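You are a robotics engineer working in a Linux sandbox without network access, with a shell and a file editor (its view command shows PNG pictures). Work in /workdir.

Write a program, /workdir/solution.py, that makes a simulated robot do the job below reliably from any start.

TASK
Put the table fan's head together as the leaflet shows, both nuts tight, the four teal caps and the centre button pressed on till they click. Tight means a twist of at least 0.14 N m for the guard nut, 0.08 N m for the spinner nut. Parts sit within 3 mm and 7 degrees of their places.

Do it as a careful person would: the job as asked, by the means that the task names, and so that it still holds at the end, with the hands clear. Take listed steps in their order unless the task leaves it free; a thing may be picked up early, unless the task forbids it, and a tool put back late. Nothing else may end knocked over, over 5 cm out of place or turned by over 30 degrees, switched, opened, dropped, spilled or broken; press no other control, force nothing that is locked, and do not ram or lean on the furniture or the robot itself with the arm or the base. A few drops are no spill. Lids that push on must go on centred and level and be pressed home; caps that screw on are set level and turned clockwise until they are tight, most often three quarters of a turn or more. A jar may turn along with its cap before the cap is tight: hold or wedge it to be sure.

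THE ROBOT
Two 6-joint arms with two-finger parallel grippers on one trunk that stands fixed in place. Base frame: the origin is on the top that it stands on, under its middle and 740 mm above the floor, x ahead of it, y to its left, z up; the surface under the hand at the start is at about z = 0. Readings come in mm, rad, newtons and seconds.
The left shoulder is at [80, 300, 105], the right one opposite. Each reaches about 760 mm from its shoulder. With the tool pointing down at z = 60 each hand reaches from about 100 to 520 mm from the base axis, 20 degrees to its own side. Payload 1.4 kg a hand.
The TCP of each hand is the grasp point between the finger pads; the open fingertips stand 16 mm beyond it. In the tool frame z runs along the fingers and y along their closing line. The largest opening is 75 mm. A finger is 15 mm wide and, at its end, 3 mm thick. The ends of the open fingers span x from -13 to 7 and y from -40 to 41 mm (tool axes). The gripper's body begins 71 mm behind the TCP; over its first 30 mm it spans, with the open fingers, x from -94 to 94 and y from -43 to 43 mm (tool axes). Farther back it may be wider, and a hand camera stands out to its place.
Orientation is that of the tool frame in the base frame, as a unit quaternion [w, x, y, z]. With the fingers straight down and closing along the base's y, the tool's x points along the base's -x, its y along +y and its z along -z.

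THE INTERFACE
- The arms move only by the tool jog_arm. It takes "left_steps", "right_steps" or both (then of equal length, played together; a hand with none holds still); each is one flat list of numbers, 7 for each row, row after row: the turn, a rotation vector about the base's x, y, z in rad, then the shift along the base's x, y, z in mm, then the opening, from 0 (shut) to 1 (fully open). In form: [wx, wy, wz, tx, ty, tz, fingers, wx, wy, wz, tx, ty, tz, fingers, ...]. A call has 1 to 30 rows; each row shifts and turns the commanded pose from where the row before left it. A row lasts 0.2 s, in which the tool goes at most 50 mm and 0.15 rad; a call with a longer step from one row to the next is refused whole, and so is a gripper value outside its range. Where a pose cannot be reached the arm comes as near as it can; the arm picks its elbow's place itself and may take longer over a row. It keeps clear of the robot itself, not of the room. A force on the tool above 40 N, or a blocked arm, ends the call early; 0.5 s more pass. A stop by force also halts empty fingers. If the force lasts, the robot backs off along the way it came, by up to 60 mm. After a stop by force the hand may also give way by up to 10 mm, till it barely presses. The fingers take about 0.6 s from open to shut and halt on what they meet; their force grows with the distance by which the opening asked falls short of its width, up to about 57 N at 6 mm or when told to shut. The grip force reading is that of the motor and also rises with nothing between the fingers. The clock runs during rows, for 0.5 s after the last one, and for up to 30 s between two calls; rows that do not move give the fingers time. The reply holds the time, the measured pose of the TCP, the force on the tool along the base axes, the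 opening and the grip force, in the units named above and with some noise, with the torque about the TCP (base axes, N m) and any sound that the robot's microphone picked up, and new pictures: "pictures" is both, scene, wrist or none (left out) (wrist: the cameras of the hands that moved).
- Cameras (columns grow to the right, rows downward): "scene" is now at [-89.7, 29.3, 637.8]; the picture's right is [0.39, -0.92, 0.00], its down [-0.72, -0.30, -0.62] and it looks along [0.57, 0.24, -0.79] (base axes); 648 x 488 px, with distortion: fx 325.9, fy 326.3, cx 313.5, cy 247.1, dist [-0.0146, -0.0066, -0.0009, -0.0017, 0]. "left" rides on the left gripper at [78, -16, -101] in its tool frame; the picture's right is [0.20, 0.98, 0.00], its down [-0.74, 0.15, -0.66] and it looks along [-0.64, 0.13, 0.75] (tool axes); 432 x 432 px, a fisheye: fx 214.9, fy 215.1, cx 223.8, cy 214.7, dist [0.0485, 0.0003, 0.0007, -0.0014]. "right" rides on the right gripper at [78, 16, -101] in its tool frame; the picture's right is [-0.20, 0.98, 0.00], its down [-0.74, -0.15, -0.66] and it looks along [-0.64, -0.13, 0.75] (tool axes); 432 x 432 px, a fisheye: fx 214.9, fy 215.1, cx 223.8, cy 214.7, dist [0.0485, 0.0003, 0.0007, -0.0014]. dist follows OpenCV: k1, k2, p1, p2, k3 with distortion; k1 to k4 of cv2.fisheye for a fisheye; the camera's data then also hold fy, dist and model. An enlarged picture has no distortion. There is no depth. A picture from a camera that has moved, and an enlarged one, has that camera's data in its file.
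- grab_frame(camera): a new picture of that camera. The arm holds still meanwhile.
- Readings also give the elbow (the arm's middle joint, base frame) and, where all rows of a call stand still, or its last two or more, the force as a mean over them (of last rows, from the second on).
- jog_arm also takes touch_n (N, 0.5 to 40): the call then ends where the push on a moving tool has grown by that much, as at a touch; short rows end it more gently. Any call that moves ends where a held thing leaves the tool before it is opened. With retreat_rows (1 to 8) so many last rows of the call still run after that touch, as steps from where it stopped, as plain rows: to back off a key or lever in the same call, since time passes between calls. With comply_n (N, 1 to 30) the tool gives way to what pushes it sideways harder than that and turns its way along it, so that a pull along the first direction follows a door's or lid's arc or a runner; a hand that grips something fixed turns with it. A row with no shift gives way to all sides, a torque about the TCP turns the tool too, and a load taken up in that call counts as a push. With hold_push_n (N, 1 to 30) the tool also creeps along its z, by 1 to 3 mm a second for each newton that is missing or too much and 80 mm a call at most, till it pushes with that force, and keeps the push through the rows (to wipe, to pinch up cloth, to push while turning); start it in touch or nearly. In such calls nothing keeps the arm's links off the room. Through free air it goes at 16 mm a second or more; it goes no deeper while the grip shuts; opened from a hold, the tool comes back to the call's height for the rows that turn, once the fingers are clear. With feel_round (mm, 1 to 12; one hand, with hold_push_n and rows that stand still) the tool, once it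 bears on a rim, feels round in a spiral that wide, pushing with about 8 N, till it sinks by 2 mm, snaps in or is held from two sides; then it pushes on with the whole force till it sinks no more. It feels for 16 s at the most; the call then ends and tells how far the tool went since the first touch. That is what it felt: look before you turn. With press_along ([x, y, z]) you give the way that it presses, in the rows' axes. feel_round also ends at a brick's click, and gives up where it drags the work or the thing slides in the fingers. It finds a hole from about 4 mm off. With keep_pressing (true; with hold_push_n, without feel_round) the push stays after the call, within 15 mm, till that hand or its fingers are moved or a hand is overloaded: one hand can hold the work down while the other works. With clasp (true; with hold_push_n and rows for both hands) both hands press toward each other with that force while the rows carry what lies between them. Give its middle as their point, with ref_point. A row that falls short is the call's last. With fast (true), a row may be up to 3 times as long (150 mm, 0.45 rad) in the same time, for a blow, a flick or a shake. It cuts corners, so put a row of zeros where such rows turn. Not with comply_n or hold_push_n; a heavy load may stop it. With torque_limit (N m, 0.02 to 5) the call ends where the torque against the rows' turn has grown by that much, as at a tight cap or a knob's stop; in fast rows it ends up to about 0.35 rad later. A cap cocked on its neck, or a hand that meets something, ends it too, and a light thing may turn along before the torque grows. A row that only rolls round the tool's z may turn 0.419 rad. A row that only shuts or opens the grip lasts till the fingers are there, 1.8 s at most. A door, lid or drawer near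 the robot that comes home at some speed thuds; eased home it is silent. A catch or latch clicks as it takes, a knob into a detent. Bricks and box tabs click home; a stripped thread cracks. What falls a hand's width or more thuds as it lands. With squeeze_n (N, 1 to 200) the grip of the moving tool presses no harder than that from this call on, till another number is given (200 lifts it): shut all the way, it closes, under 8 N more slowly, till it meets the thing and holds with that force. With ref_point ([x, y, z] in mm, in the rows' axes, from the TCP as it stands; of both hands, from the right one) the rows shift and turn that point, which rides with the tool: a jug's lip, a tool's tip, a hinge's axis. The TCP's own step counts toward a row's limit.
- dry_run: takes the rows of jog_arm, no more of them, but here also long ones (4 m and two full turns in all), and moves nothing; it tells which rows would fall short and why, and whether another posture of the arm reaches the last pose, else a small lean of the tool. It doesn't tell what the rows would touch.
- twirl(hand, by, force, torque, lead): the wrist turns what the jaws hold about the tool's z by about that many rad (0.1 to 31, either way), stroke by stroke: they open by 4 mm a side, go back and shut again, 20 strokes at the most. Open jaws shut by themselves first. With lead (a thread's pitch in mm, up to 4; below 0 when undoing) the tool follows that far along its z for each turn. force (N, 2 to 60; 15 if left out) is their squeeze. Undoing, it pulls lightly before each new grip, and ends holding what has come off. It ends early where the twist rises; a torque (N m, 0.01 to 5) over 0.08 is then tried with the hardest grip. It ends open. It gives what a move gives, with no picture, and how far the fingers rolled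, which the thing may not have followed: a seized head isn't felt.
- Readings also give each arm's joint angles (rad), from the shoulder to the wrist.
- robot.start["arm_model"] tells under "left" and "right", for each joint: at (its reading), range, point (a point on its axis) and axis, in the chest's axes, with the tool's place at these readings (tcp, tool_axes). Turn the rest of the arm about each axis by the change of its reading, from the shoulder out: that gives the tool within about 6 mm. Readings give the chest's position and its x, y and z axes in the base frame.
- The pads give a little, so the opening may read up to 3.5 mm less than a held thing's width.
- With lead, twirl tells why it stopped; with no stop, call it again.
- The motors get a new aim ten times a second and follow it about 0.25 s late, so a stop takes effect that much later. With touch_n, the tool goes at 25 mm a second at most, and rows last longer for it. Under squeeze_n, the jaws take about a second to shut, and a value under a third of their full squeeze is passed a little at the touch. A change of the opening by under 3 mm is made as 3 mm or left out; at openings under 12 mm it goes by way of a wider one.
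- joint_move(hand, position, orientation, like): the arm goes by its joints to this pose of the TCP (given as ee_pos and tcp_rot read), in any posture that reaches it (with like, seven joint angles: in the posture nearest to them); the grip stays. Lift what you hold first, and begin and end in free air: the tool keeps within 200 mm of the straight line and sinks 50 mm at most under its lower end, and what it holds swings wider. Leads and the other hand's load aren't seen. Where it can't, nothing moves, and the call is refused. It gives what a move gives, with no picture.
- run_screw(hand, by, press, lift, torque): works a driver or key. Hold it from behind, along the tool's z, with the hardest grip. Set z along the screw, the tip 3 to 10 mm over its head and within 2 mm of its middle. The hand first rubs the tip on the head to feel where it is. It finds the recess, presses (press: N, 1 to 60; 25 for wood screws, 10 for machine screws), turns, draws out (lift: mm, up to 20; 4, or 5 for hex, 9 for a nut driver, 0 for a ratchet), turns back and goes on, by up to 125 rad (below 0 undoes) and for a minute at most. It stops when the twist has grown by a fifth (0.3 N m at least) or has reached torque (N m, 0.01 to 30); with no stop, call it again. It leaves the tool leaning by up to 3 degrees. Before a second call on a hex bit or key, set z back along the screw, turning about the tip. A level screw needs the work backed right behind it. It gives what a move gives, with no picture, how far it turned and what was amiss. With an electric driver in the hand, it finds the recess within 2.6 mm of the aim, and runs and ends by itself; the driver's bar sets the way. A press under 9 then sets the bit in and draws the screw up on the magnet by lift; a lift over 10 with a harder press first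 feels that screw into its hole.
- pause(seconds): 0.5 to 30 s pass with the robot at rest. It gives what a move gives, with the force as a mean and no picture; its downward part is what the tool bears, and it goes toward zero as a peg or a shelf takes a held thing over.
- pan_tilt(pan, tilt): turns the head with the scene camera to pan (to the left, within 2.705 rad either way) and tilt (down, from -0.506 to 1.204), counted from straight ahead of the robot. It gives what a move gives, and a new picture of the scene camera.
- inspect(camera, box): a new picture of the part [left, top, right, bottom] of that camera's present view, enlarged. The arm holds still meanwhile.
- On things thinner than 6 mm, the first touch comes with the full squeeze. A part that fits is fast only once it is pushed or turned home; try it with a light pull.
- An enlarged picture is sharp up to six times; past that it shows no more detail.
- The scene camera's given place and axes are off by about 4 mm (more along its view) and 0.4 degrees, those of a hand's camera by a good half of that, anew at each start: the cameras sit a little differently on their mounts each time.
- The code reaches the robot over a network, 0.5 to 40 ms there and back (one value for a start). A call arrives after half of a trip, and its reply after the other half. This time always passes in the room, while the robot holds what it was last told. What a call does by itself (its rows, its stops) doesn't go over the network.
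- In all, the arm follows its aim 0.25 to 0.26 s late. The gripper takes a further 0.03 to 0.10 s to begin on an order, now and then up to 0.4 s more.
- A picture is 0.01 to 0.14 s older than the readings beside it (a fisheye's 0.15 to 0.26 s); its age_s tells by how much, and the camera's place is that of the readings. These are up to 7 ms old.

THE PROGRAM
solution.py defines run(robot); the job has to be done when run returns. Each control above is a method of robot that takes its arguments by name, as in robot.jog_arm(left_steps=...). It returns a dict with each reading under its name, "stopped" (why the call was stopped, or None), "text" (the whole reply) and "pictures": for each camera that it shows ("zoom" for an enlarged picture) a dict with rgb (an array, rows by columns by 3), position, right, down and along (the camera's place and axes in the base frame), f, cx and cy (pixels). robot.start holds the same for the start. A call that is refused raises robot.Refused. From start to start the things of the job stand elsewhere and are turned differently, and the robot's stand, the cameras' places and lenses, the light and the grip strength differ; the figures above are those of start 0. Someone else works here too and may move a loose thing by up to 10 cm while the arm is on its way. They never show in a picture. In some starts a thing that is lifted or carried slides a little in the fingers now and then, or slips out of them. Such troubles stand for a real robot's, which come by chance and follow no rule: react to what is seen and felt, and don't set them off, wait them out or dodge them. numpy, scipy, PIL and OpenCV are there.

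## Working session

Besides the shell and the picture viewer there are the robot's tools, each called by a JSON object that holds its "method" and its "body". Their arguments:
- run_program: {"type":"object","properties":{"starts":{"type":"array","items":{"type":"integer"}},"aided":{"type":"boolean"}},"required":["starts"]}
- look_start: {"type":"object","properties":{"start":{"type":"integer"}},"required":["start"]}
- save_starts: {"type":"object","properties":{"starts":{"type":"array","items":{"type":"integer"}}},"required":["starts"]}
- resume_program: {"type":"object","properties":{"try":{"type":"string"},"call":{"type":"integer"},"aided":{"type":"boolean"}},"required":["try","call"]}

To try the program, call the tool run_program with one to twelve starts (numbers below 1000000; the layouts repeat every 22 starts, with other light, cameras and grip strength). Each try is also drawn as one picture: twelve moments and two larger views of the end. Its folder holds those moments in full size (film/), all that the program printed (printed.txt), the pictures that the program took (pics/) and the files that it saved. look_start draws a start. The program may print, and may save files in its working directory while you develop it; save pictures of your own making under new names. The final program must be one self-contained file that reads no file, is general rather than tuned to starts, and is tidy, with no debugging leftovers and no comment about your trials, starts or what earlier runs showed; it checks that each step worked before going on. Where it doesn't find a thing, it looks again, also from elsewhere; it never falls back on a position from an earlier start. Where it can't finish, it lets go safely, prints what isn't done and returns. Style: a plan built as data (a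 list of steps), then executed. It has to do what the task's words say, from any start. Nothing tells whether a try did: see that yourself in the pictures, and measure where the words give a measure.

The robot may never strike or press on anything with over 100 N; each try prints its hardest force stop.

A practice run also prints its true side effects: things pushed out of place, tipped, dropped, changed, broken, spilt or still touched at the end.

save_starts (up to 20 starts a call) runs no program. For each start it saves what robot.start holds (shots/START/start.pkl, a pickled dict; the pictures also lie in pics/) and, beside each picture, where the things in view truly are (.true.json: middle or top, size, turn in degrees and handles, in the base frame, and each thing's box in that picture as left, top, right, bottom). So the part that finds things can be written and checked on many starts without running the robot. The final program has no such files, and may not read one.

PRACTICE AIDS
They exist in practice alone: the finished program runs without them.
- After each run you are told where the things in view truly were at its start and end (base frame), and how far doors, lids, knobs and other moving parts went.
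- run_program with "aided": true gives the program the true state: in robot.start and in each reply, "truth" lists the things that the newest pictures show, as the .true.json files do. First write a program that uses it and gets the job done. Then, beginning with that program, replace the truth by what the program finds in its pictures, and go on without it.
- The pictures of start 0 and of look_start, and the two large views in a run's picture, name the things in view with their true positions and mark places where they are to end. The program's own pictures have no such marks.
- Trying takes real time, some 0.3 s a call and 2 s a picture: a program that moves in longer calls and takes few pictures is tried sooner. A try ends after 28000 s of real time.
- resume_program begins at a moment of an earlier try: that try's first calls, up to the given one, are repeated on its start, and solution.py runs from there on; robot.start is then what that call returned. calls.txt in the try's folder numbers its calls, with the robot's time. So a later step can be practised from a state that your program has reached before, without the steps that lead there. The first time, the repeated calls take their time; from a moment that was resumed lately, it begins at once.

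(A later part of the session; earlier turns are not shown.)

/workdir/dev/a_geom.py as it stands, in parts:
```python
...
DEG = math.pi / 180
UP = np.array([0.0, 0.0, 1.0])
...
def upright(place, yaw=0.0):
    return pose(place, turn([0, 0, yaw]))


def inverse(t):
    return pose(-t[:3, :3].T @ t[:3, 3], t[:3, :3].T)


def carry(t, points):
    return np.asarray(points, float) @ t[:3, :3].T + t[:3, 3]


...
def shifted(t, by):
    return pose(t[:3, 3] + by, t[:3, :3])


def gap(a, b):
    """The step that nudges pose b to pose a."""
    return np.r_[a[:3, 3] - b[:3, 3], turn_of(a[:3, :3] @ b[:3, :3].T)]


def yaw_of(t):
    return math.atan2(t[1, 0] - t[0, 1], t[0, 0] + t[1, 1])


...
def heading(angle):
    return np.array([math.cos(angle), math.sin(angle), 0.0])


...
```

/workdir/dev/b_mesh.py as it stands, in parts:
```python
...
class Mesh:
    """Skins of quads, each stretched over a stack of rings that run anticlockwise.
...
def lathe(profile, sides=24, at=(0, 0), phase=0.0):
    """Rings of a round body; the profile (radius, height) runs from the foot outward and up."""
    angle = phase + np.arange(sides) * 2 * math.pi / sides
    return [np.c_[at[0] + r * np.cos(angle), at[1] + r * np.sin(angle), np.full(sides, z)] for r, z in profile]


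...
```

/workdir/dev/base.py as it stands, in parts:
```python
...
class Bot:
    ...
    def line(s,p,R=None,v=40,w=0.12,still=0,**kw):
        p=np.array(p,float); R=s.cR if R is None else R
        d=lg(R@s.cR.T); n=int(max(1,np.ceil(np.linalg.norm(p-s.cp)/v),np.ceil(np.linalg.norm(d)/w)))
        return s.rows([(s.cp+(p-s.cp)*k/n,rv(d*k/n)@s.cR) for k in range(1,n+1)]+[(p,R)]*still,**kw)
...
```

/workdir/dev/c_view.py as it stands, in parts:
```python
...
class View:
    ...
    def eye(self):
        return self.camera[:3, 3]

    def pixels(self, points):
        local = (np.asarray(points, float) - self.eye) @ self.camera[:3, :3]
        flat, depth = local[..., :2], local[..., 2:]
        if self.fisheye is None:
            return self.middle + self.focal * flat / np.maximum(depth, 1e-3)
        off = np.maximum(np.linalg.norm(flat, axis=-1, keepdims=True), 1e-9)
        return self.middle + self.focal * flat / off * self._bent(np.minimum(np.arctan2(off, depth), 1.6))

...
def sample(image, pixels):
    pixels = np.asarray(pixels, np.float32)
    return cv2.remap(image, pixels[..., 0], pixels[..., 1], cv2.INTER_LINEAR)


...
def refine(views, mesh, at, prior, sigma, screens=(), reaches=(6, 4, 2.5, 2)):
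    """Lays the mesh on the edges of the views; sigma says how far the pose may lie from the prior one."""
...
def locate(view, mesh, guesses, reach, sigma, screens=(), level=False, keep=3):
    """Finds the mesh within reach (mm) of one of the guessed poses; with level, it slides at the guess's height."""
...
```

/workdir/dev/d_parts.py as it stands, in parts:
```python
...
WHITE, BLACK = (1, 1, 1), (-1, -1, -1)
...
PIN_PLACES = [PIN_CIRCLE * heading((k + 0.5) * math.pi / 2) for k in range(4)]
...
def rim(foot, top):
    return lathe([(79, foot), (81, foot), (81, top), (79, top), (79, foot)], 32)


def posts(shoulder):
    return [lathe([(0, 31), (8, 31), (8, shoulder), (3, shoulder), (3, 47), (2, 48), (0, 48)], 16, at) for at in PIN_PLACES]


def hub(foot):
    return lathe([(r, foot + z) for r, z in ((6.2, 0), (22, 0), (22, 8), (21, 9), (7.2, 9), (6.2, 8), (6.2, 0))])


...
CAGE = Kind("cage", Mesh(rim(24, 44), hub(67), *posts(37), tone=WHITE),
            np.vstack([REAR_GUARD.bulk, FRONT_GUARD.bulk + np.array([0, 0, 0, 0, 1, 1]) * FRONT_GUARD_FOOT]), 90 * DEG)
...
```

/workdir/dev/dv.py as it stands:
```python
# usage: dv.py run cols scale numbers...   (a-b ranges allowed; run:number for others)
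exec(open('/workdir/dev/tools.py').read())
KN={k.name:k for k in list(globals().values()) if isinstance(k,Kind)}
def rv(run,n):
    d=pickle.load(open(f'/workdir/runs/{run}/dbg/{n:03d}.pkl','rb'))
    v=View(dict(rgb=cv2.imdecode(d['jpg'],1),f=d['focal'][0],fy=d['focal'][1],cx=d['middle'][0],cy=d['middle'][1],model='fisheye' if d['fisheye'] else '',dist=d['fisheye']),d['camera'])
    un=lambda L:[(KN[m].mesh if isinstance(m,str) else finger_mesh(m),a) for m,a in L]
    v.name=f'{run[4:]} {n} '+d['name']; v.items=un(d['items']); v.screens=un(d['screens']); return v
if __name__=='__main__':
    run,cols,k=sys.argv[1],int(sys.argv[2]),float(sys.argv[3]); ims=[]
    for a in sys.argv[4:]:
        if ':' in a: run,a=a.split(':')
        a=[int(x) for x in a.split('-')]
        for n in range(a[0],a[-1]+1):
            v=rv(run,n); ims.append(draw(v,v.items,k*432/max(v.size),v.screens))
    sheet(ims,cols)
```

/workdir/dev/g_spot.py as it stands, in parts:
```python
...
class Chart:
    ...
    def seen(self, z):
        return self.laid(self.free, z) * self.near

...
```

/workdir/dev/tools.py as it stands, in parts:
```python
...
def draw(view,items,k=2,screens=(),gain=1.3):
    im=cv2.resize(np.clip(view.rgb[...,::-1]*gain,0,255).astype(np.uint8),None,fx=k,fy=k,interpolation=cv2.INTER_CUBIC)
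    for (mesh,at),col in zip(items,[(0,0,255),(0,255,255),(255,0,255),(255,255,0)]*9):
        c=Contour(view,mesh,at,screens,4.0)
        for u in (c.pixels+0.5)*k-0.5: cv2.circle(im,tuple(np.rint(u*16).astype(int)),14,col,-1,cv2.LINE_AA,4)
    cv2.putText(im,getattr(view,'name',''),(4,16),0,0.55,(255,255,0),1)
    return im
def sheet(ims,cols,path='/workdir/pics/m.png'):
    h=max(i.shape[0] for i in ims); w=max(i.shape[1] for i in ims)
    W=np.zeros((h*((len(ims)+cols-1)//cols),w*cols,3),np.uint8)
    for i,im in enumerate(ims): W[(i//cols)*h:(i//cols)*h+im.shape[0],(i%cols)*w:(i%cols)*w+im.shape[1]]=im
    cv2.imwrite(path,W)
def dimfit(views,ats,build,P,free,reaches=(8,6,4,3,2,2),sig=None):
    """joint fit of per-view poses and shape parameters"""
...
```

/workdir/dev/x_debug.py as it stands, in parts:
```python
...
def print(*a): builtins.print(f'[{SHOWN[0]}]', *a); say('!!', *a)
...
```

```bash
cd /workdir/runs; grep -h 'stopped in row' 04[67]_*/log.txt | sed -E 's/.*(stopped in row [0-9]+ \(left hand\): .{0,50}).*/\1/' | sort | uniq -c; grep -h -B3 -A0 'stopped in row' 046_*/log.txt | cut -c1-150 | head -50
```

```text
      1 stopped in row 10 (left hand): the held thing left the tool
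      1 stopped in row 10 (left hand): the held thing left the tool; the commanded pose i
      7 stopped in row 10 (left hand): the torque grew by the amount asked; the commanded
      7 stopped in row 11 (left hand): the torque grew by the amount asked; the commanded
      4 stopped in row 12 (left hand): the torque grew by the amount asked; the commanded
      1 stopped in row 14 (left hand): the held thing left the tool
      1 stopped in row 14 (left hand): the held thing left the tool; the commanded pose i
      1 stopped in row 4 (left hand): the held thing left the tool
      1 stopped in row 4 (left hand): the held thing left the tool; the commanded pose i
      1 stopped in row 5 (left hand): the held thing left the tool
      1 stopped in row 5 (left hand): the held thing left the tool; the commanded pose i
      7 stopped in row 6 (left hand): the arm was blocked (hand on something outside)
     24 stopped in row 6 (left hand): the arm was blocked (hand on something outside); t
     13 stopped in row 7 (left hand): the arm was blocked (hand on something outside)
     13 stopped in row 7 (left hand): the arm was blocked (hand on something outside); t
      1 stopped in row 7 (left hand): the torque grew by the amount asked; the commanded
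      2 stopped in row 8 (left hand): the arm was blocked
      2 stopped in row 8 (left hand): the arm was blocked (hand on something outside)
      2 stopped in row 8 (left hand): the arm was blocked (hand on something outside); t
      2 stopped in row 8 (left hand): the arm was blocked; the commanded pose is now the
     17 stopped in row 8 (left hand): the torque grew by the amount asked; the commanded
      1 stopped in row 9 (left hand): the arm was blocked (hand on something outside)
      1 stopped in row 9 (left hand): the arm was blocked (hand on something outside); t
     11 stopped in row 9 (left hand): the torque grew by the amount asked; the commanded
[111]  stroke 16 t456 tip [506.32 96.24 79.53] az-80.5 lean29.8 w38.9 g14.8 F [-2.34 0.41 0.08] M [0.00 -0.14 0.03]
[111]  stroke 17 t466 tip [505.67 95.32 78.14] az-80.5 lean29.8 w38.1 g14.3 F [-1.28 0.46 0.28] M [-0.10 0.16 -0.04]
[111]  stroke 18 t475 tip [505.93 95.01 77.96] az-80.6 lean30.2 w38.6 g14.9 F [-1.09 0.40 -0.02] M [-0.04 0.16 0.01]
[111]    >> ['stopped in row 12 (left hand): the torque grew by the amount asked; the commanded pose is now the measured one']
--
[168]  on spinner nut 0.65 [-0.32 -0.11 1.40] tilt 0.2 yaw -2.5
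[168]  stroke 16 t869 tip [505.61 95.74 121.51] az-80.4 lean36.4 w24.6 g14.9 F [-0.96 0.28 0.14] M [0.05 0.07 0.01]
[168]  stroke 17 t878 tip [505.81 95.51 121.32] az-80.5 lean36.5 w25.2 g9.4 F [-0.78 -0.30 0.13] M [0.03 0.00 0.04]
[168]    >> ['stopped in row 9 (left hand): the torque grew by the amount asked; the commanded pose is now the measured one']
--
[199]  push 7.0 t1040 tip [570.65 26.31 122.41] az-12.8 lean45.7 w0.0 g40.1 F [0.54 -0.35 7.27] M [0.02 -0.04 0.01]
[199]  push 9.0 t1042 tip [572.00 24.48 120.53] az-12.9 lean45.9 w0.0 g40.3 F [0.16 -0.13 9.29] M [-0.01 -0.05 0.02]
[199]  push 11.0 t1044 tip [567.34 19.03 101.22] az-13.5 lean43.6 w0.0 g40.5 F [1.58 -1.34 9.89] M [0.05 0.13 -0.07]
[199]    >> ['stops so far: 1', 'stopped in row 9 (left hand): the arm was blocked (hand on something outside); the commanded pose is now the m']
[199] !! press cap 1 on: the arm was stopped: stopped in row 9 (left hand): the arm was blocked (hand on something outside)
--
[201]  push 9.0 t1073 tip [567.38 31.44 121.00] az-13.8 lean44.0 w0.0 g32.7 F [0.20 -0.15 7.99] M [-0.01 -0.03 -0.04]
[201]    >> ['stops so far: 1']
[201]  push 11.0 t1075 tip [566.55 30.52 119.19] az-13.9 lean44.0 w0.0 g33.3 F [0.31 0.07 10.17] M [-0.01 -0.08 0.04]
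[201]    >> ['heard: snap', 'stops so far: 2', 'stopped in row 7 (left hand): the arm was blocked (hand on something outside); the commanded pose is n
[201] !! press cap 1 on: the arm was stopped: stopped in row 7 (left hand): the arm was blocked (hand on something outside)
--
[117]  stroke 16 t427 tip [512.82 108.16 77.34] az-78.8 lean29.5 w39.1 g13.1 F [-2.29 0.41 -0.14] M [0.04 -0.03 0.04]
[117]  stroke 17 t436 tip [512.57 107.89 77.28] az-78.4 lean29.5 w39.2 g13.8 F [-1.25 0.59 -0.06] M [-0.03 0.16 -0.01]
[117]  stroke 18 t445 tip [512.39 108.02 77.48] az-78.6 lean29.4 w38.4 g11.7 F [-1.11 0.40 -0.29] M [-0.09 0.10 0.00]
[117]    >> ['stopped in row 10 (left hand): the torque grew by the amount asked; the commanded pose is now the measured one']
--
[172]  on spinner nut 0.67 [-0.13 -0.10 1.16] tilt 0.3 yaw 13.0
[172]  stroke 16 t796 tip [512.75 107.97 121.75] az-78.7 lean36.8 w24.8 g13.3 F [-0.98 -0.28 -0.31] M [0.02 0.12 0.05]
[172]  stroke 17 t805 tip [512.64 107.90 121.02] az-78.7 lean36.7 w25.2 g13.6 F [-0.56 0.08 -0.22] M [0.02 0.11 0.03]
[172]    >> ['stopped in row 9 (left hand): the torque grew by the amount asked; the commanded pose is now the measured one']
--
[205]  push 7.0 t948 tip [576.40 46.07 122.66] az-11.9 lean44.2 w0.0 g10.3 F [0.87 -0.55 6.82] M [0.00 -0.07 0.00]
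[205]  push 9.0 t950 tip [576.80 45.29 120.89] az-11.8 lean44.5 w0.0 g9.8 F [0.72 -0.79 8.25] M [-0.02 -0.09 0.01]
[205]  push 11.0 t952 tip [576.36 46.12 119.10] az-11.9 lean44.3 w0.0 g9.9 F [-0.35 -0.12 9.58] M [-0.05 -0.08 0.01]
[205]    >> ['heard: snap', 'stops so far: 1', 'stopped in row 6 (left hand): the arm was blocked (hand on something outside); the commanded pose is n
[205] !! press cap 1 on: the arm was stopped: stopped in row 6 (left hand): the arm was blocked (hand on something outside)
--
[119]  stroke 16 t474 tip [498.72 107.83 78.09] az-79.5 lean29.5 w38.7 g14.5 F [-1.59 0.22 0.27] M [-0.01 -0.06 -0.01]
[119]  stroke 17 t483 tip [498.61 108.70 76.52] az-79.4 lean29.6 w38.1 g16.0 F [-0.23 0.12 0.26] M [-0.01 -0.20 0.04]
[119]  stroke 18 t492 tip [498.25 108.26 77.08] az-79.3 lean29.8 w38.9 g15.6 F [-0.52 0.21 -0.05] M [-0.03 0.18 0.00]
[119]    >> ['stopped in row 9 (left hand): the torque grew by the amount asked; the commanded pose is now the measured one']
--
[174]  on spinner nut 0.75 [-0.26 0.25 0.97] tilt 0.2 yaw -14.0
[174]  stroke 16 t862 tip [498.95 107.94 122.35] az-79.5 lean37.0 w24.7 g14.6 F [-1.12 0.03 0.14] M [0.01 -0.02 0.06]
[174]  stroke 17 t871 tip [499.26 108.04 119.69] az-79.6 lean36.7 w25.4 g9.8 F [-1.85 0.10 -0.06] M [0.02 -0.11 0.02]
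[174]    >> ['stopped in row 10 (left hand): the torque grew by the amount asked; the commanded pose is now the measured one']
--
[56]  shut t135 tip [704.24 154.06 46.67] az-13.3 lean52.1 w4.6 g59.9 F [0.05 -0.15 -0.04] M [0.00 0.01 -0.01]
[57]  held 0.73 [-0.38 -0.47 0.15 0.14 0.16 -0.36] 4.6
```

```bash
cd /workdir/dev; cat b_mesh.py; cat > u1.py <<'E'
import sys; sys.argv=['x']; __name__='m'
exec(open('dv.py').read())
ims=[]
for n in (246,252):
    v=rv('047_start2',n); print(v.size, v.eye, v.items[0][1][:3,3]); ims.append(draw(v,[],700/max(v.size),gain=1.1))
sheet(ims,2)
E
python u1.py
```

```text
# ---------------------------------------------------------------- shapes

class Mesh:
    """Skins of quads, each stretched over a stack of rings that run anticlockwise.

    tone is the way in which the thing's colour mostly differs from what lies behind it.
    """

    def __init__(self, *stacks, tone=(0, 0, 0)):
        self.tone = np.array(tone, float)
        points, quads, edges, count, faces = [], [], [], 0, 0
        for rings in stacks:
            rings = np.asarray(rings, float)
            m, n = rings.shape[:2]
            at = count + np.arange(m * n).reshape(m, n)
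            face = faces + np.arange((m - 1) * n).reshape(m - 1, n)
            after, before = np.roll(at, -1, 1), np.roll(face, 1, 1)
            quads.append(np.stack([at[:-1], after[:-1], after[1:], at[1:]], -1).reshape(-1, 4))
            edges.append(np.stack([at[:-1], at[1:], before, face], -1).reshape(-1, 4))
            edges.append(np.stack([at[1:-1], after[1:-1], face[:-1], face[1:]], -1).reshape(-1, 4))
            if np.allclose(rings[0], rings[-1]):
                edges.append(np.stack([at[0], after[0], face[-1], face[0]], -1))
            points.append(rings.reshape(-1, 3))
            count, faces = count + m * n, faces + face.size
        self.points, self.quads, self.edges = np.vstack(points), np.vstack(quads), np.vstack(edges)
        corner = self.points[self.quads]
        normal = np.cross(corner[:, 2] - corner[:, 0], corner[:, 3] - corner[:, 1])
        self.normals = normal / np.maximum(np.linalg.norm(normal, axis=1, keepdims=True), 1e-9)
        self.sharp = (self.normals[self.edges[:, 2]] * self.normals[self.edges[:, 3]]).sum(1) < 0.85

    def facing(self, eye):
        return ((eye - self.points[self.quads[:, 0]]) * self.normals).sum(1) > 1e-6

    def contour(self, eye, spacing):
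        """Samples on the outlines and creases that face the eye: both ends, the share between, an outline's way out."""
        front = self.facing(eye)
        a, b = front[self.edges[:, 2]], front[self.edges[:, 3]]
        drawn = (a != b) | (a & self.sharp)
        ends = self.edges[drawn, :2]
        out = (self.normals[self.edges[drawn, 2:]].sum(1) * (a != b)[drawn, None])
        ray = self.points[ends] - eye
        ray /= np.linalg.norm(ray, axis=2, keepdims=True)
        run = np.r_[0, np.cumsum(np.linalg.norm(ray[:, 1] - ray[:, 0], axis=1))]
        marks = np.arange(spacing / 2, run[-1], spacing)
        k = np.searchsorted(run, marks) - 1
        return ends[k], (marks - run[k]) / (run[k + 1] - run[k]), out[k]

    def hides(self, eye, points, slack=0.4):
        """Which of the points lie behind this mesh."""
        front = self.facing(eye)
        corner, normal = self.points[self.quads[front]] - eye, self.normals[front]
        ray = (points - eye).astype(np.float32)
        inside = np.ones((len(ray), len(corner)), bool)
        for k in range(4):
            inside &= ray @ np.cross(corner[:, k], corner[:, k - 1]).T.astype(np.float32) >= 0
        i, j = np.nonzero(inside)
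        share = (corner[j, 0] * normal[j]).sum(1) / np.minimum((ray[i] * normal[j]).sum(1), -1e-9)
        hidden = np.zeros(len(ray), bool)
        hidden[i[(1 - share) * np.linalg.norm(ray[i], axis=1) > slack]] = True
        return hidden


def lathe(profile, sides=24, at=(0, 0), phase=0.0):
    """Rings of a round body; the profile (radius, height) runs from the foot outward and up."""
    angle = phase + np.arange(sides) * 2 * math.pi / sides
    return [np.c_[at[0] + r * np.cos(angle), at[1] + r * np.sin(angle), np.full(sides, z)] for r, z in profile]


def square(profile, corner=0.0, steps=1):
    """Rings of a square body with the profile (half width, height) and rounded corners."""
    rings, widest = [], max(half for half, _ in profile)
    for half, z in profile:
        radius = max(0.0, corner - (widest - half))
        angle = np.array([(k + (j / (steps - 1) if steps > 1 else 0.5)) * math.pi / 2
                          for k in range(4) for j in range(steps)])
        sign = np.repeat([[1, 1], [-1, 1], [-1, -1], [1, -1]], steps, 0)
        rings.append(np.c_[sign * (half - radius) + radius * np.c_[np.cos(angle), np.sin(angle)], np.full(len(angle), z)])
    return rings


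def lobed(profile, lobes=10, sides=60):
    """Rings of a knurled body with the profile (radius, depth of the grooves, height)."""
    angle = np.arange(sides) * 2 * math.pi / sides
    groove = (1 - np.cos(lobes * angle)) / 2
    return [np.c_[(r - depth * groove) * np.cos(angle), (r - depth * groove) * np.sin(angle), np.full(sides, z)]
            for r, depth, z in profile]
[432 432] [458.03   7.52 152.25] [522.86  91.98  72.61]
[432 432] [462.55   8.55 158.17] [523.3   91.5   72.62]
```

View /workdir/pics/m.png

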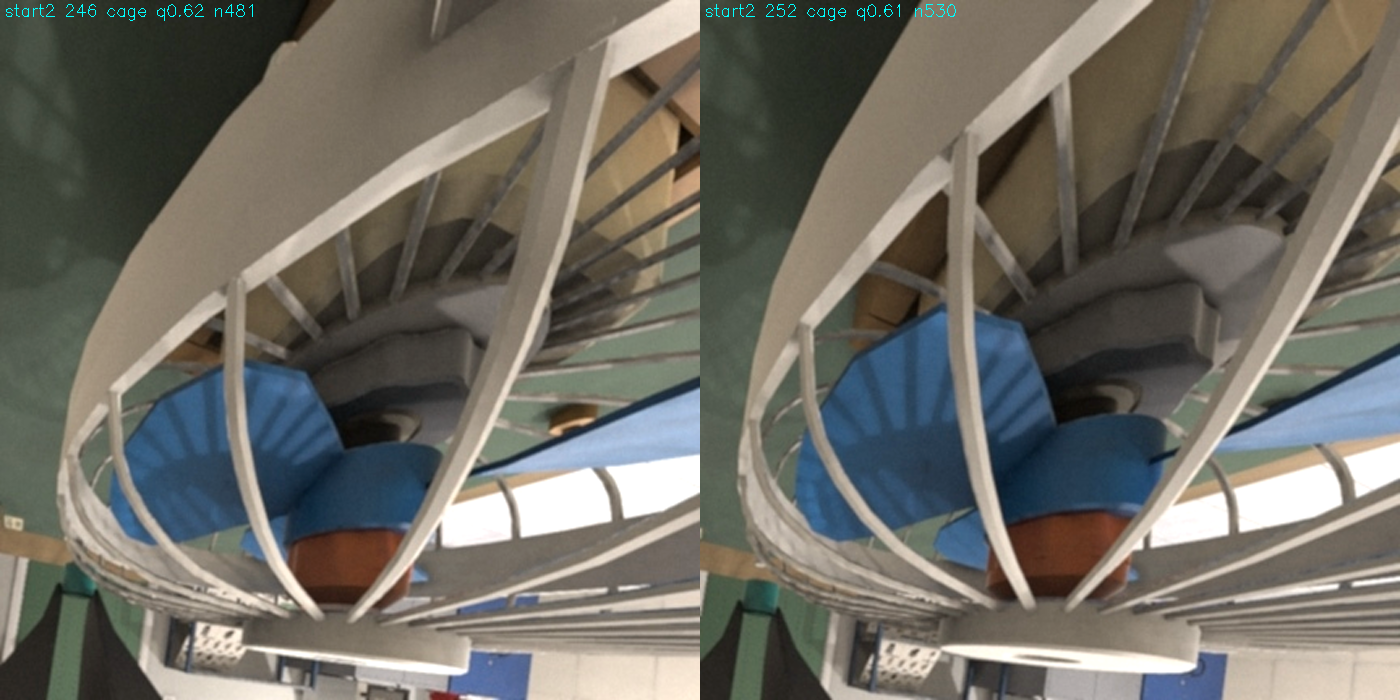

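```bash
cd /workdir/dev; cat > u2.py <<'E'
import sys; sys.argv=['x']; __name__='m'
exec(open('dv.py').read())
def wires(P,N=6):
    th=np.linspace(0,math.pi/2,N+1)
    h=P['h']; w=P['w']
    r=P['hub']+(P['r0']-P['hub'])*np.cos(th); z=P['z0']+P['d']*np.sin(th)
    n=np.c_[P['d']*np.cos(th),(P['r0']-P['hub'])*np.sin(th)]; n/=np.linalg.norm(n,axis=1,keepdims=True)
    bar=np.array([[(r[i]+a*h*n[i,0],b*w,z[i]+a*h*n[i,1]) for a,b in ((1,-1),(1,1),(-1,1),(-1,-1))] for i in range(N+1)])
    return [[carry(upright((0,0,0),(k+.5)*2*math.pi/28),ring) for ring in bar] for k in range(28)]
def build(P,N=6): return Mesh(rim(24,44),hub(67),*posts(37),*wires(P,N),tone=WHITE)
if __name__=='m':
  P=dict(h=.7,w=.7,hub=22,r0=80,z0=44,d=26)
  views=[rv('047_start2',n) for n in (244,246,250,252)]
  ats=[]
  for v in views:
    at=v.items[0][1]; m=build(P)
    fits=[refine([v],m,at@upright((0,0,0),a*DEG),at@upright((0,0,0),a*DEG),(1.5,1.5,1.5,.01,.01,.02),(),(14,8,6,4,3,2)) for a in np.arange(-6,6.1,1)]
    f=max(fits,key=lambda f:f.quality); print([round(f.quality,2) for f in fits], gap(f.at,at)[:3], yaw_of(f.at)/DEG, yaw_of(at)/DEG); ats.append(f.at)
  for N in (5,6,7,8,10):
    Q,A=dimfit(views,ats,lambda P:build(P,N),P,list(P))
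  Q,A=dimfit(views,ats,build,P,list(P))
  sheet([draw(v,[(build(Q),a)],1.5,gain=1.0) for v,a in zip(views,A)],2)
E
time python u2.py
```

```text
[0.37, 0.36, 0.35, 0.43, 0.43, 0.49, 0.46, 0.46, 0.44, 0.43, 0.39, 0.38, 0.38] [-0.08  0.02 -0.1 ] 1.8081646771742543 2.0092739648728997
[0.36, 0.34, 0.36, 0.41, 0.41, 0.42, 0.41, 0.39, 0.4, 0.39, 0.36, 0.36, 0.35] [ 0.19 -0.1  -0.56] 1.9395541818877327 2.9484943174645273
[0.37, 0.36, 0.41, 0.41, 0.44, 0.44, 0.44, 0.42, 0.41, 0.38, 0.37, 0.36, 0.37] [ 0.47  0.22 -0.51] 1.9661547336087062 3.162874627386185
[0.35, 0.4, 0.4, 0.41, 0.43, 0.43, 0.41, 0.42, 0.36, 0.35, 0.33, 0.35, 0.35] [ 0.42  0.08 -0.49] 1.4310838423970158 4.196090363657571
q 0.57 {'h': '0.08±0.01', 'w': '0.96±0.00', 'hub': '32.27±0.24', 'r0': '77.75±0.05', 'z0': '49.57±0.09', 'd': '18.11±0.09'}
q 0.57 {'h': '0.09±0.01', 'w': '0.96±0.00', 'hub': '33.16±0.24', 'r0': '77.83±0.05', 'z0': '49.12±0.09', 'd': '18.48±0.09'}
q 0.57 {'h': '0.09±0.01', 'w': '0.96±0.00', 'hub': '33.97±0.24', 'r0': '77.98±0.05', 'z0': '48.79±0.10', 'd': '18.77±0.09'}
q 0.57 {'h': '0.08±0.01', 'w': '0.96±0.00', 'hub': '33.74±0.23', 'r0': '77.87±0.05', 'z0': '48.78±0.10', 'd': '18.75±0.09'}
q 0.57 {'h': '0.10±0.01', 'w': '0.96±0.00', 'hub': '33.21±0.24', 'r0': '77.80±0.05', 'z0': '48.99±0.10', 'd': '18.60±0.09'}
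q 0.57 {'h': '0.09±0.01', 'w': '0.96±0.00', 'hub': '33.16±0.24', 'r0': '77.83±0.05', 'z0': '49.12±0.09', 'd': '18.48±0.09'}
real	0m13.174s
user	0m25.785s
sys	0m0.108s
```

View /workdir/pics/m.png

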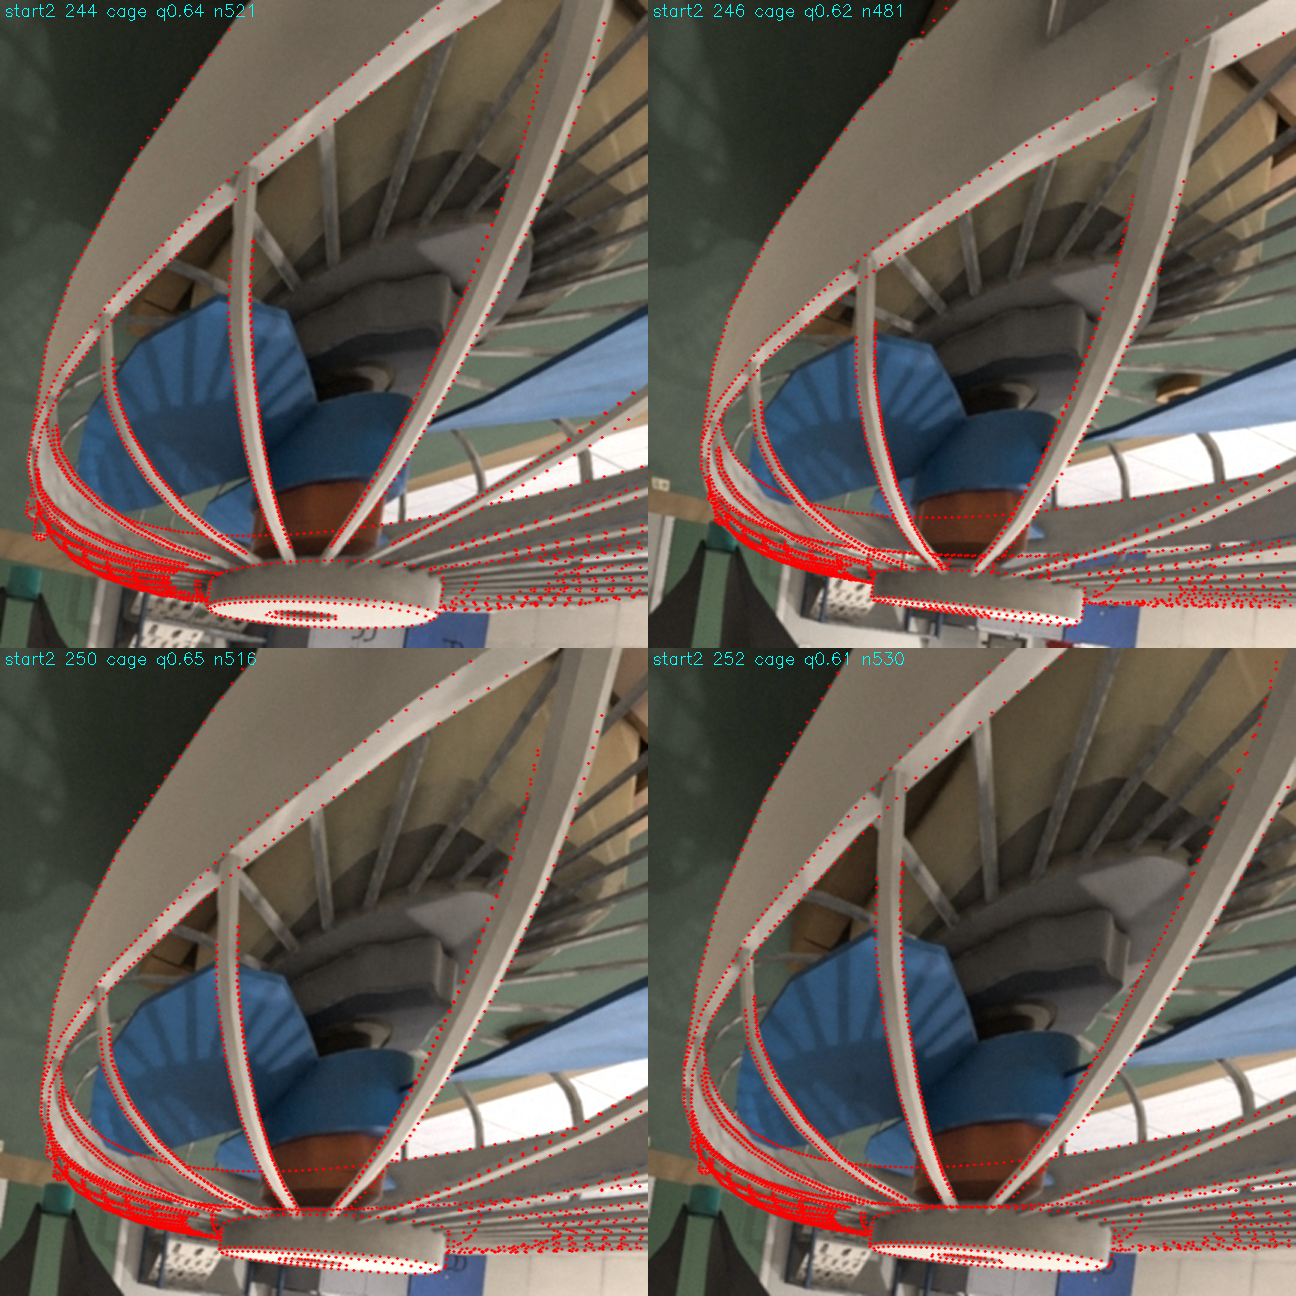

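```bash
cd /workdir/dev; cat > u3.py <<'E'
import sys; sys.argv=['x']; __name__='m'
exec(open('dv.py').read())
import glob
# views of the cage at other pins: choose well-fitting ones
ims=[]
for run,n in [('047_start26',k) for k in range(192,240)]:
    try: v=rv(run,n)
    except Exception: break
    if 'cage' not in v.name: continue
    at=v.items[0][1]; e=carry(inverse(at),v.eye); print(n,v.name,e,v.size)
E
python u3.py
```

```text
196 start26 196 cage q0.67 n464 [-54.72 101.26 128.26] [432 432]
198 start26 198 cage q0.67 n463 [-54.72 104.25 118.63] [432 432]
200 start26 200 cage q0.68 n458 [-54.85 103.64 117.51] [432 432]
202 start26 202 cage q0.67 n449 [-55.07 103.29 109.19] [432 432]
207 start26 207 cage q0.62 n486 [-82.32  59.96 121.94] [432 432]
209 start26 209 cage q0.59 n487 [-81.59  61.27 119.29] [432 432]
211 start26 211 cage q0.61 n486 [-79.89  60.83 118.94] [432 432]
213 start26 213 cage q0.58 n475 [-79.26  61.64 112.1 ] [432 432]
218 start26 218 cage q0.57 n452 [-165.01  141.05  121.43] [432 432]
220 start26 220 cage q0.57 n415 [-162.81  142.8   114.78] [432 432]
222 start26 222 cage q0.58 n418 [-163.6   142.92  115.38] [432 432]
224 start26 224 cage q0.53 n400 [-164.09  142.35  108.9 ] [432 432]
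229 start26 229 cage q0.62 n449 [-117.03   42.98  150.81] [432 432]
231 start26 231 cage q0.63 n433 [-118.03   42.21  147.59] [432 432]
233 start26 233 cage q0.65 n421 [-117.52   44.05  145.36] [432 432]
235 start26 235 cage q0.63 n389 [-117.27   43.34  137.49] [432 432]
```

```bash
cd /workdir/dev; cat > u4.py <<'E'
import sys; sys.argv=['x']; __name__='m'
exec(open('dv.py').read())
ims=[]
def warp(v,at,k,S=9):
    r,z=np.meshgrid(np.arange(15,90,1/S),np.arange(78,38,-1/S))
    d=heading((k+.5)*2*math.pi/28)
    im=sample(np.ascontiguousarray(v.rgb[...,::-1]),v.pixels(carry(at,(r[...,None]*d+z[...,None]*UP).reshape(-1,3))).reshape(*r.shape,2)).copy()
    for t in np.linspace(0,math.pi/2,6): cv2.circle(im,(int((22+58*math.cos(t)-15)*S),int((78-44-26*math.sin(t))*S)),3,(0,0,255),-1)
    for R in range(20,90,10): cv2.line(im,((R-15)*S,0),((R-15)*S,8),(0,255,255))
    for Z in range(40,78,5): cv2.line(im,(0,(78-Z)*S),(8,(78-Z)*S),(0,255,255))
    return im
for run,n,ks in (('047_start26',213,(8,13)),('047_start26',202,(7,12)),('047_start2',252,(19,17))):
    v=rv(run,n); at=v.items[0][1]
    if n==252: at=at@upright((0,0,0),-2.6*DEG)
    ims+=[warp(v,at,k) for k in ks]
sheet(ims,2)
E
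python u4.py
```

```text
(no output)
```

View /workdir/pics/m.png

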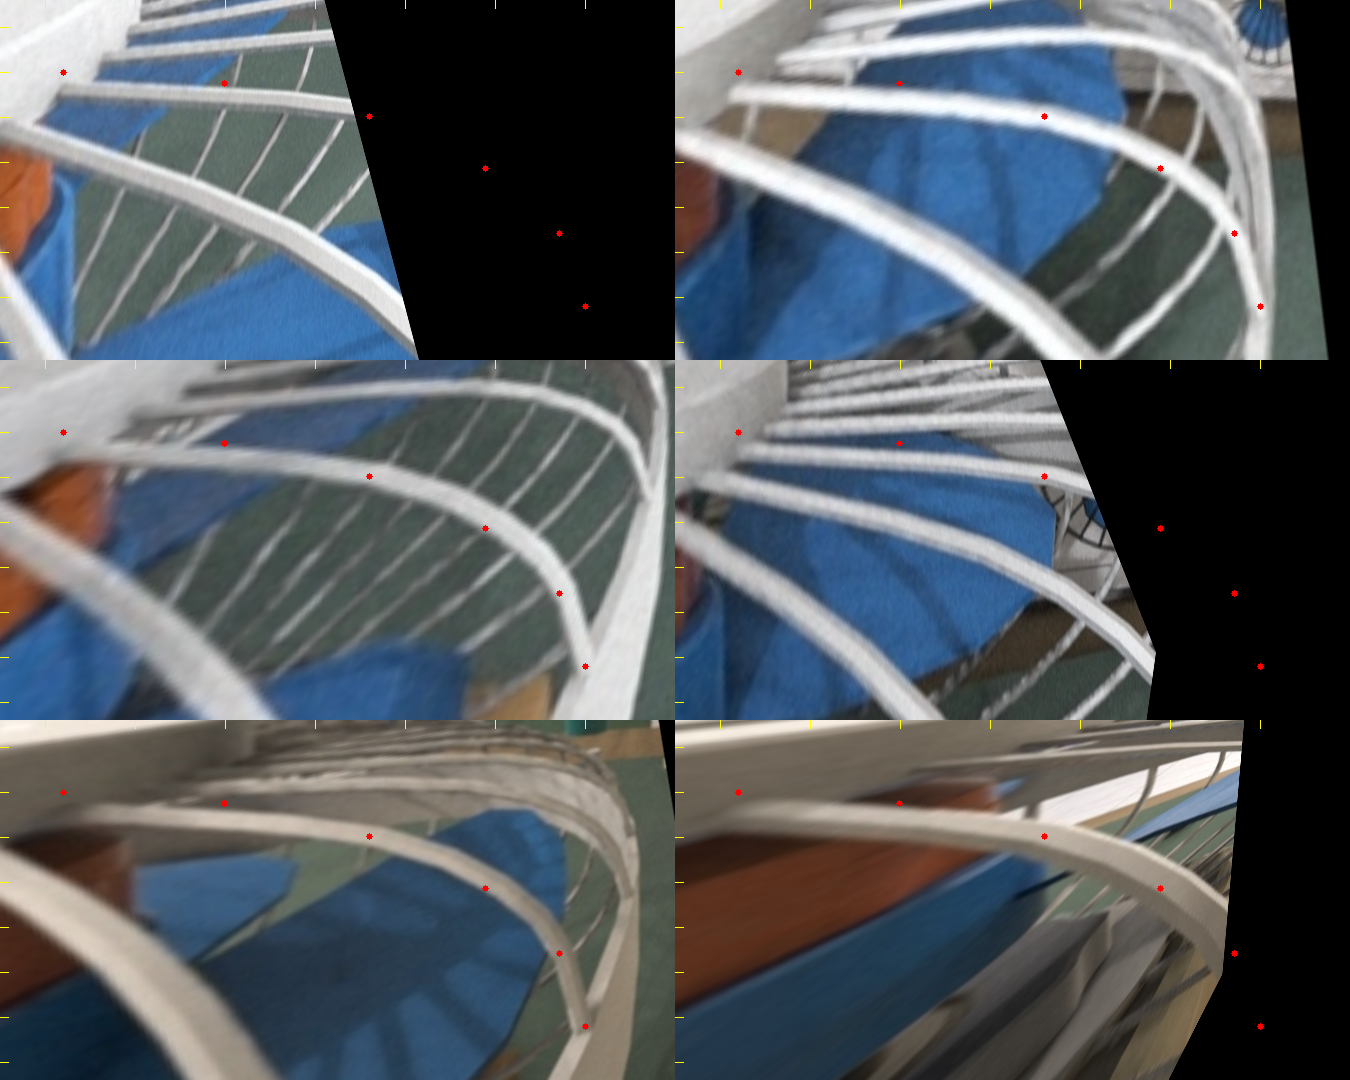

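```bash
cd /workdir/dev; nproc; cat > u5.py <<'E'
import sys; A=sys.argv[1:]; sys.argv=['x']; __name__='m'
exec(open('dv.py').read())
import glob,re
cv2.setNumThreads(1)
WIRE=np.array([(80,10),(77.8,18),(73.5,23.3),(68,27.2),(56,31.6),(44,33.1),(22,33.8)])
def wires(foot,h=0.75,ks=range(28)):
    t=np.gradient(WIRE,axis=0); n=np.c_[t[:,1],-t[:,0]]/np.linalg.norm(t,axis=1,keepdims=True)
    bar=np.array([[(r+a*h*nr,b*h,foot+z+a*h*nz) for a,b in ((1,-1),(1,1),(-1,1),(-1,-1))] for (r,z),(nr,nz) in zip(WIRE,n)])
    return [[carry(upright((0,0,0),(k+.5)*2*math.pi/28),ring) for ring in bar] for k in ks]
def rimn(n,ph=0): return lathe([(79,24),(81,24),(81,44),(79,44),(79,24)],n,phase=ph)
def hubn(foot,n): return lathe([(r, foot + z) for r, z in ((6.2, 0), (22, 0), (22, 8), (21, 9), (7.2, 9), (6.2, 8), (6.2, 0))],n)
M=dict(A=(CAGE.mesh,[]),B=(Mesh(rimn(96),hub(67),*posts(37),tone=WHITE),[]),C=(Mesh(rimn(96),hub(67),*posts(37),*wires(34),tone=WHITE),[]),
       D=(Mesh(rimn(96),hub(67),*posts(37),tone=WHITE),[Mesh(*wires(34,1.5))]),E=(Mesh(rimn(32),hub(67),*posts(37),*wires(34),tone=WHITE),[]))
HOST = np.array([1.5, 1.5, 1.5, 0.01, 0.01, 0.02])
ALL_ROUND = np.vstack([np.eye(3), -np.eye(3), [(x, y, z) for x in (-0.7, 0.7) for y in (-0.7, 0.7) for z in (-0.7, 0.7)]])
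cases=[]
for f in sorted(glob.glob('/workdir/runs/04[67]_*/log.txt')):
    run=f.split('/')[-2]; step=None; seen=set()
    for l in open(f):
        if '==' in l: step=l.split('== ')[1][:11]
        m=re.match(r'\[(\d+)\]  over \[(\S+) (\S+) (\S+)\]',l)
        if m and step.startswith('press cap') and float(m[4])<8 and step not in seen: seen.add(step); cases.append((run,int(m[1]),step[-1],float(m[2]),float(m[3])))
def ev(c):
    run,n,k,x,y=c; v=rv(run,n); cl=rv(run,n-1); cap=cl.items[0][1]; at=v.items[0][1]; out=[]
    pin=min(PIN_PLACES,key=lambda p:np.linalg.norm(carry(at,p)[:2]-cap[:2,3]))
    for name,(mesh,scr) in M.items():
        if name not in A[1]: continue
        res=[]
        for yaw in (-1.5,1.5):
            prior=shifted(at,np.array([.7,-.7,.5])*np.sign(yaw))@upright((0,0,0),yaw*DEG); S=v.screens+[(m,prior) for m in scr]
            fit=locate(v,mesh,[prior],3,HOST,S)
            fit=max([fit]+[refine([v],mesh,shifted(prior,2.5*w),prior,HOST,S,(8,6,4,3,2)) for w in ALL_ROUND[:6]],key=lambda f:f.quality)
            fit=refine([v,cl],mesh,fit.at,prior,HOST,S,(14,8,5,3,2))
            res.append(np.linalg.norm(carry(inverse(fit.at),cap[:3,3])[:2]-pin[:2]))
        out.append(res+[fit.quality])
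    return np.array(out)
if A[0]!='-':
  import multiprocessing as mp
  cs=[c for c in cases if c[2] in A[0]]
  with mp.Pool(4) as p: R=p.map(ev,cs)
  for c,r in zip(cs,R): print(c[:3],' | '.join(f'{a:.1f} {b:.1f} q{q:.2f}' for a,b,q in r))
  R=np.array(R); print('rms',np.sqrt((R[...,:2]**2).mean((0,2))),'max',R[...,:2].max((0,2)))
E
export OMP_NUM_THREADS=1 OPENBLAS_NUM_THREADS=1; time python u5.py 1 ABCDE
```

```text
2Traceback (most recent call last):
  File "/workdir/dev/u5.py", line 40, in <module>
    with mp.Pool(4) as p: R=p.map(ev,cs)
                            ~~~~~^^^^^^^
    return self._map_async(func, iterable, mapstar, chunksize).get()
           ~~~~~~~~~~~~~~~~~~~~~~~~~~~~~~~~~~~~~~~~~~~~~~~~~~~~~~~^^
    raise self._value
    put(task)
    ~~~^^^^^^
    self._send_bytes(_ForkingPickler.dumps(obj))
                     ~~~~~~~~~~~~~~~~~~~~~^^^^^
    cls(buf, protocol).dump(obj)
    ~~~~~~~~~~~~~~~~~~~~~~~^^^^^
_pickle.PicklingError: Can't pickle <function ev at 0x7f7e79a020c0>: import of module 'm' failed

real	0m0.498s
user	0m0.431s
sys	0m0.060s
```

```bash
cd /workdir/dev; sed -i "s/^exec(open('dv.py').read())/exec(open('dv.py').read()); __name__='__main__'/; s/mp.Pool(4)/mp.Pool(2)/" u5.py; export OMP_NUM_THREADS=1 OPENBLAS_NUM_THREADS=1; time python u5.py 1 ABCDE
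```

```text
('046_start0', 196, '1') 0.5 0.7 q0.57 | 0.2 0.2 q0.62 | 0.5 1.4 q0.46 | 0.2 0.2 q0.68 | 1.2 1.3 q0.45
('046_start10', 202, '1') 0.4 2.0 q0.39 | 1.1 0.2 q0.50 | 0.2 0.2 q0.45 | 1.1 1.1 q0.62 | 0.2 0.2 q0.46
('046_start11', 210, '1') 0.7 0.7 q0.59 | 0.7 0.7 q0.63 | 0.7 0.5 q0.48 | 0.7 0.7 q0.66 | 0.7 0.4 q0.49
('046_start12', 214, '1') 0.4 0.3 q0.60 | 0.6 4.0 q0.54 | 0.4 0.6 q0.50 | 0.5 4.0 q0.54 | 0.7 0.2 q0.49
('046_start13', 208, '1') 0.5 0.5 q0.52 | 0.5 0.2 q0.55 | 0.9 1.0 q0.44 | 1.4 1.5 q0.45 | 0.2 0.7 q0.43
('046_start15', 183, '1') 0.6 0.6 q0.59 | 0.9 0.9 q0.60 | 1.1 0.6 q0.42 | 0.8 0.8 q0.66 | 1.2 1.1 q0.41
('046_start16', 199, '1') 4.6 1.5 q0.56 | 4.2 3.6 q0.58 | 6.8 3.9 q0.30 | 4.5 0.6 q0.73 | 6.0 5.3 q0.33
('046_start17', 179, '1') 0.4 4.7 q0.51 | 0.4 0.4 q0.57 | 0.3 0.9 q0.47 | 0.4 0.4 q0.57 | 0.3 0.9 q0.46
('046_start2', 208, '1') 0.9 0.9 q0.47 | 1.0 1.1 q0.45 | 0.9 1.2 q0.44 | 1.2 1.0 q0.50 | 0.9 1.1 q0.45
('046_start3', 193, '1') 1.0 1.0 q0.51 | 0.3 1.5 q0.47 | 1.3 1.3 q0.47 | 0.7 1.5 q0.47 | 1.2 1.2 q0.48
('046_start7', 195, '1') 0.2 0.2 q0.55 | 0.3 0.3 q0.56 | 0.7 0.5 q0.43 | 0.3 0.3 q0.64 | 0.7 0.4 q0.43
('046_start8', 181, '1') 0.3 1.0 q0.52 | 1.1 1.2 q0.53 | 1.1 1.1 q0.48 | 1.1 4.5 q0.59 | 1.0 1.0 q0.49
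('047_start13', 216, '1') 0.4 3.6 q0.44 | 0.6 0.6 q0.56 | 0.2 0.2 q0.45 | 0.6 0.6 q0.61 | 0.2 0.2 q0.44
('047_start16', 196, '1') 0.3 0.3 q0.55 | 0.5 0.5 q0.58 | 0.7 0.7 q0.49 | 0.5 0.4 q0.67 | 0.6 0.6 q0.48
('047_start23', 193, '1') 0.8 0.8 q0.52 | 0.7 1.1 q0.53 | 1.1 1.2 q0.50 | 1.1 0.8 q0.63 | 0.7 0.8 q0.48
('047_start26', 191, '1') 1.0 1.0 q0.54 | 1.0 4.9 q0.50 | 0.7 0.7 q0.48 | 1.0 0.7 q0.59 | 0.6 0.6 q0.44
('047_start27', 196, '1') 0.2 0.2 q0.56 | 0.3 0.3 q0.55 | 0.3 0.3 q0.53 | 0.3 0.3 q0.62 | 0.2 0.2 q0.48
('047_start29', 190, '1') 5.0 0.8 q0.52 | 0.4 1.0 q0.54 | 0.2 0.8 q0.50 | 1.0 0.7 q0.64 | 0.5 0.5 q0.47
('047_start31', 194, '1') 0.6 0.7 q0.52 | 0.4 6.0 q0.52 | 1.2 1.1 q0.45 | 0.4 4.9 q0.58 | 1.1 1.1 q0.47
('047_start36', 196, '1') 0.9 3.8 q0.49 | 1.3 1.2 q0.54 | 0.9 0.8 q0.43 | 0.9 0.6 q0.71 | 0.9 0.8 q0.42
('047_start39', 179, '1') 0.6 0.6 q0.55 | 0.0 0.8 q0.55 | 0.6 0.6 q0.50 | 0.2 0.7 q0.68 | 0.5 0.5 q0.48
('047_start40', 188, '1') 0.5 0.5 q0.55 | 0.4 0.4 q0.57 | 0.4 0.4 q0.50 | 0.4 0.4 q0.62 | 0.3 0.3 q0.52
rms [1.63 1.7  1.42 1.55 1.42] max [5.02 5.97 6.8  4.91 6.01]
real	1m5.483s
user	1m58.235s
sys	0m0.355s
```

```bash
cd /workdir/dev; export OMP_NUM_THREADS=1 OPENBLAS_NUM_THREADS=1; time python u5.py 234 AE | awk '{print}' | sed "s/('04//; s/_start/_/; s/'//g" | paste - - | cut -c1-170
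```

```text
6_0, 215, 2) 3.2 0.2 q0.58 | 0.1 0.1 q0.59	6_0, 228, 3) 0.4 0.4 q0.64 | 0.2 0.2 q0.62
6_0, 243, 4) 0.4 0.4 q0.59 | 0.5 0.5 q0.58	6_10, 219, 2) 2.9 0.5 q0.54 | 0.3 0.3 q0.55
6_10, 230, 3) 0.3 0.3 q0.60 | 0.6 0.6 q0.56	6_10, 243, 4) 0.6 0.6 q0.54 | 0.5 0.5 q0.57
6_11, 226, 2) 4.5 0.7 q0.51 | 0.7 0.7 q0.54	6_11, 237, 3) 0.3 0.4 q0.61 | 0.2 0.2 q0.61
6_11, 248, 4) 0.5 0.5 q0.55 | 0.6 0.7 q0.62	6_12, 229, 2) 3.8 0.5 q0.52 | 0.2 0.2 q0.58
6_12, 242, 3) 0.6 0.5 q0.63 | 0.4 0.3 q0.60	6_12, 255, 4) 0.3 0.4 q0.60 | 0.1 0.1 q0.62
6_13, 226, 2) 0.5 0.5 q0.53 | 0.2 0.2 q0.57	6_13, 239, 3) 0.2 0.2 q0.57 | 1.4 1.4 q0.54
6_13, 254, 4) 0.8 0.6 q0.52 | 0.4 0.5 q0.55	6_15, 212, 2) 2.7 0.8 q0.56 | 0.8 0.8 q0.57
6_15, 228, 3) 0.2 0.3 q0.61 | 0.2 0.1 q0.60	6_15, 239, 4) 0.7 0.5 q0.56 | 0.1 0.1 q0.56
6_16, 217, 2) 1.9 1.3 q0.37 | 7.5 8.7 q0.36	6_16, 235, 3) 0.2 0.2 q0.52 | 8.0 11.8 q0.48
6_16, 250, 4) 1.7 1.4 q0.35 | 9.7 10.3 q0.43	6_17, 200, 2) 4.5 0.7 q0.46 | 0.2 0.2 q0.59
6_17, 213, 3) 0.8 0.9 q0.68 | 0.9 0.9 q0.62	6_3, 213, 2) 1.3 1.5 q0.44 | 0.5 0.5 q0.54
6_3, 249, 4) 0.7 0.7 q0.57 | 0.8 0.8 q0.60	6_7, 215, 2) 3.7 0.6 q0.52 | 0.5 0.5 q0.56
6_7, 226, 3) 0.3 0.3 q0.64 | 0.3 0.3 q0.62	6_8, 198, 2) 4.0 0.4 q0.55 | 0.2 0.2 q0.60
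6_8, 212, 3) 0.8 0.8 q0.63 | 0.4 0.4 q0.61	6_8, 223, 4) 0.7 0.7 q0.54 | 0.6 0.6 q0.61
7_13, 227, 2) 3.7 0.5 q0.52 | 0.6 0.6 q0.54	7_13, 242, 3) 0.9 1.0 q0.56 | 0.7 0.7 q0.59
7_13, 251, 4) 0.2 0.0 q0.54 | 0.5 0.8 q0.48	7_26, 202, 2) 0.4 0.4 q0.53 | 0.7 0.7 q0.56
7_26, 213, 3) 0.8 4.8 q0.48 | 0.8 0.8 q0.51	7_26, 224, 4) 0.5 0.5 q0.51 | 0.6 0.6 q0.58
7_27, 205, 2) 4.5 0.5 q0.52 | 0.6 0.6 q0.57	7_27, 218, 3) 0.5 0.5 q0.47 | 0.4 0.5 q0.52
7_27, 229, 4) 0.8 1.1 q0.54 | 0.4 0.5 q0.59	7_29, 228, 2) 0.4 0.4 q0.55 | 0.3 0.4 q0.57
7_29, 239, 3) 0.9 0.8 q0.47 | 0.7 0.8 q0.56	7_29, 252, 4) 0.4 0.3 q0.61 | 0.8 0.9 q0.63
7_31, 203, 2) 4.2 0.7 q0.55 | 0.8 0.8 q0.58	7_31, 212, 3) 0.9 5.2 q0.45 | 0.9 0.9 q0.54
7_31, 221, 4) 0.5 0.5 q0.59 | 0.5 0.5 q0.58	7_39, 188, 2) 0.9 0.9 q0.52 | 1.2 1.3 q0.56
7_39, 197, 3) 0.8 3.5 q0.48 | 0.9 0.9 q0.54	7_39, 208, 4) 0.7 0.5 q0.58 | 0.3 0.3 q0.62
7_40, 199, 2) 4.5 0.8 q0.55 | 0.3 0.4 q0.59	7_40, 210, 3) 0.7 4.7 q0.48 | 0.7 0.7 q0.56
7_40, 219, 4) 0.5 0.6 q0.60 | 0.6 0.6 q0.63	rms [1.74 2.36] max [ 5.18 11.76]
real	1m15.640s
user	2m19.557s
sys	0m0.544s
```

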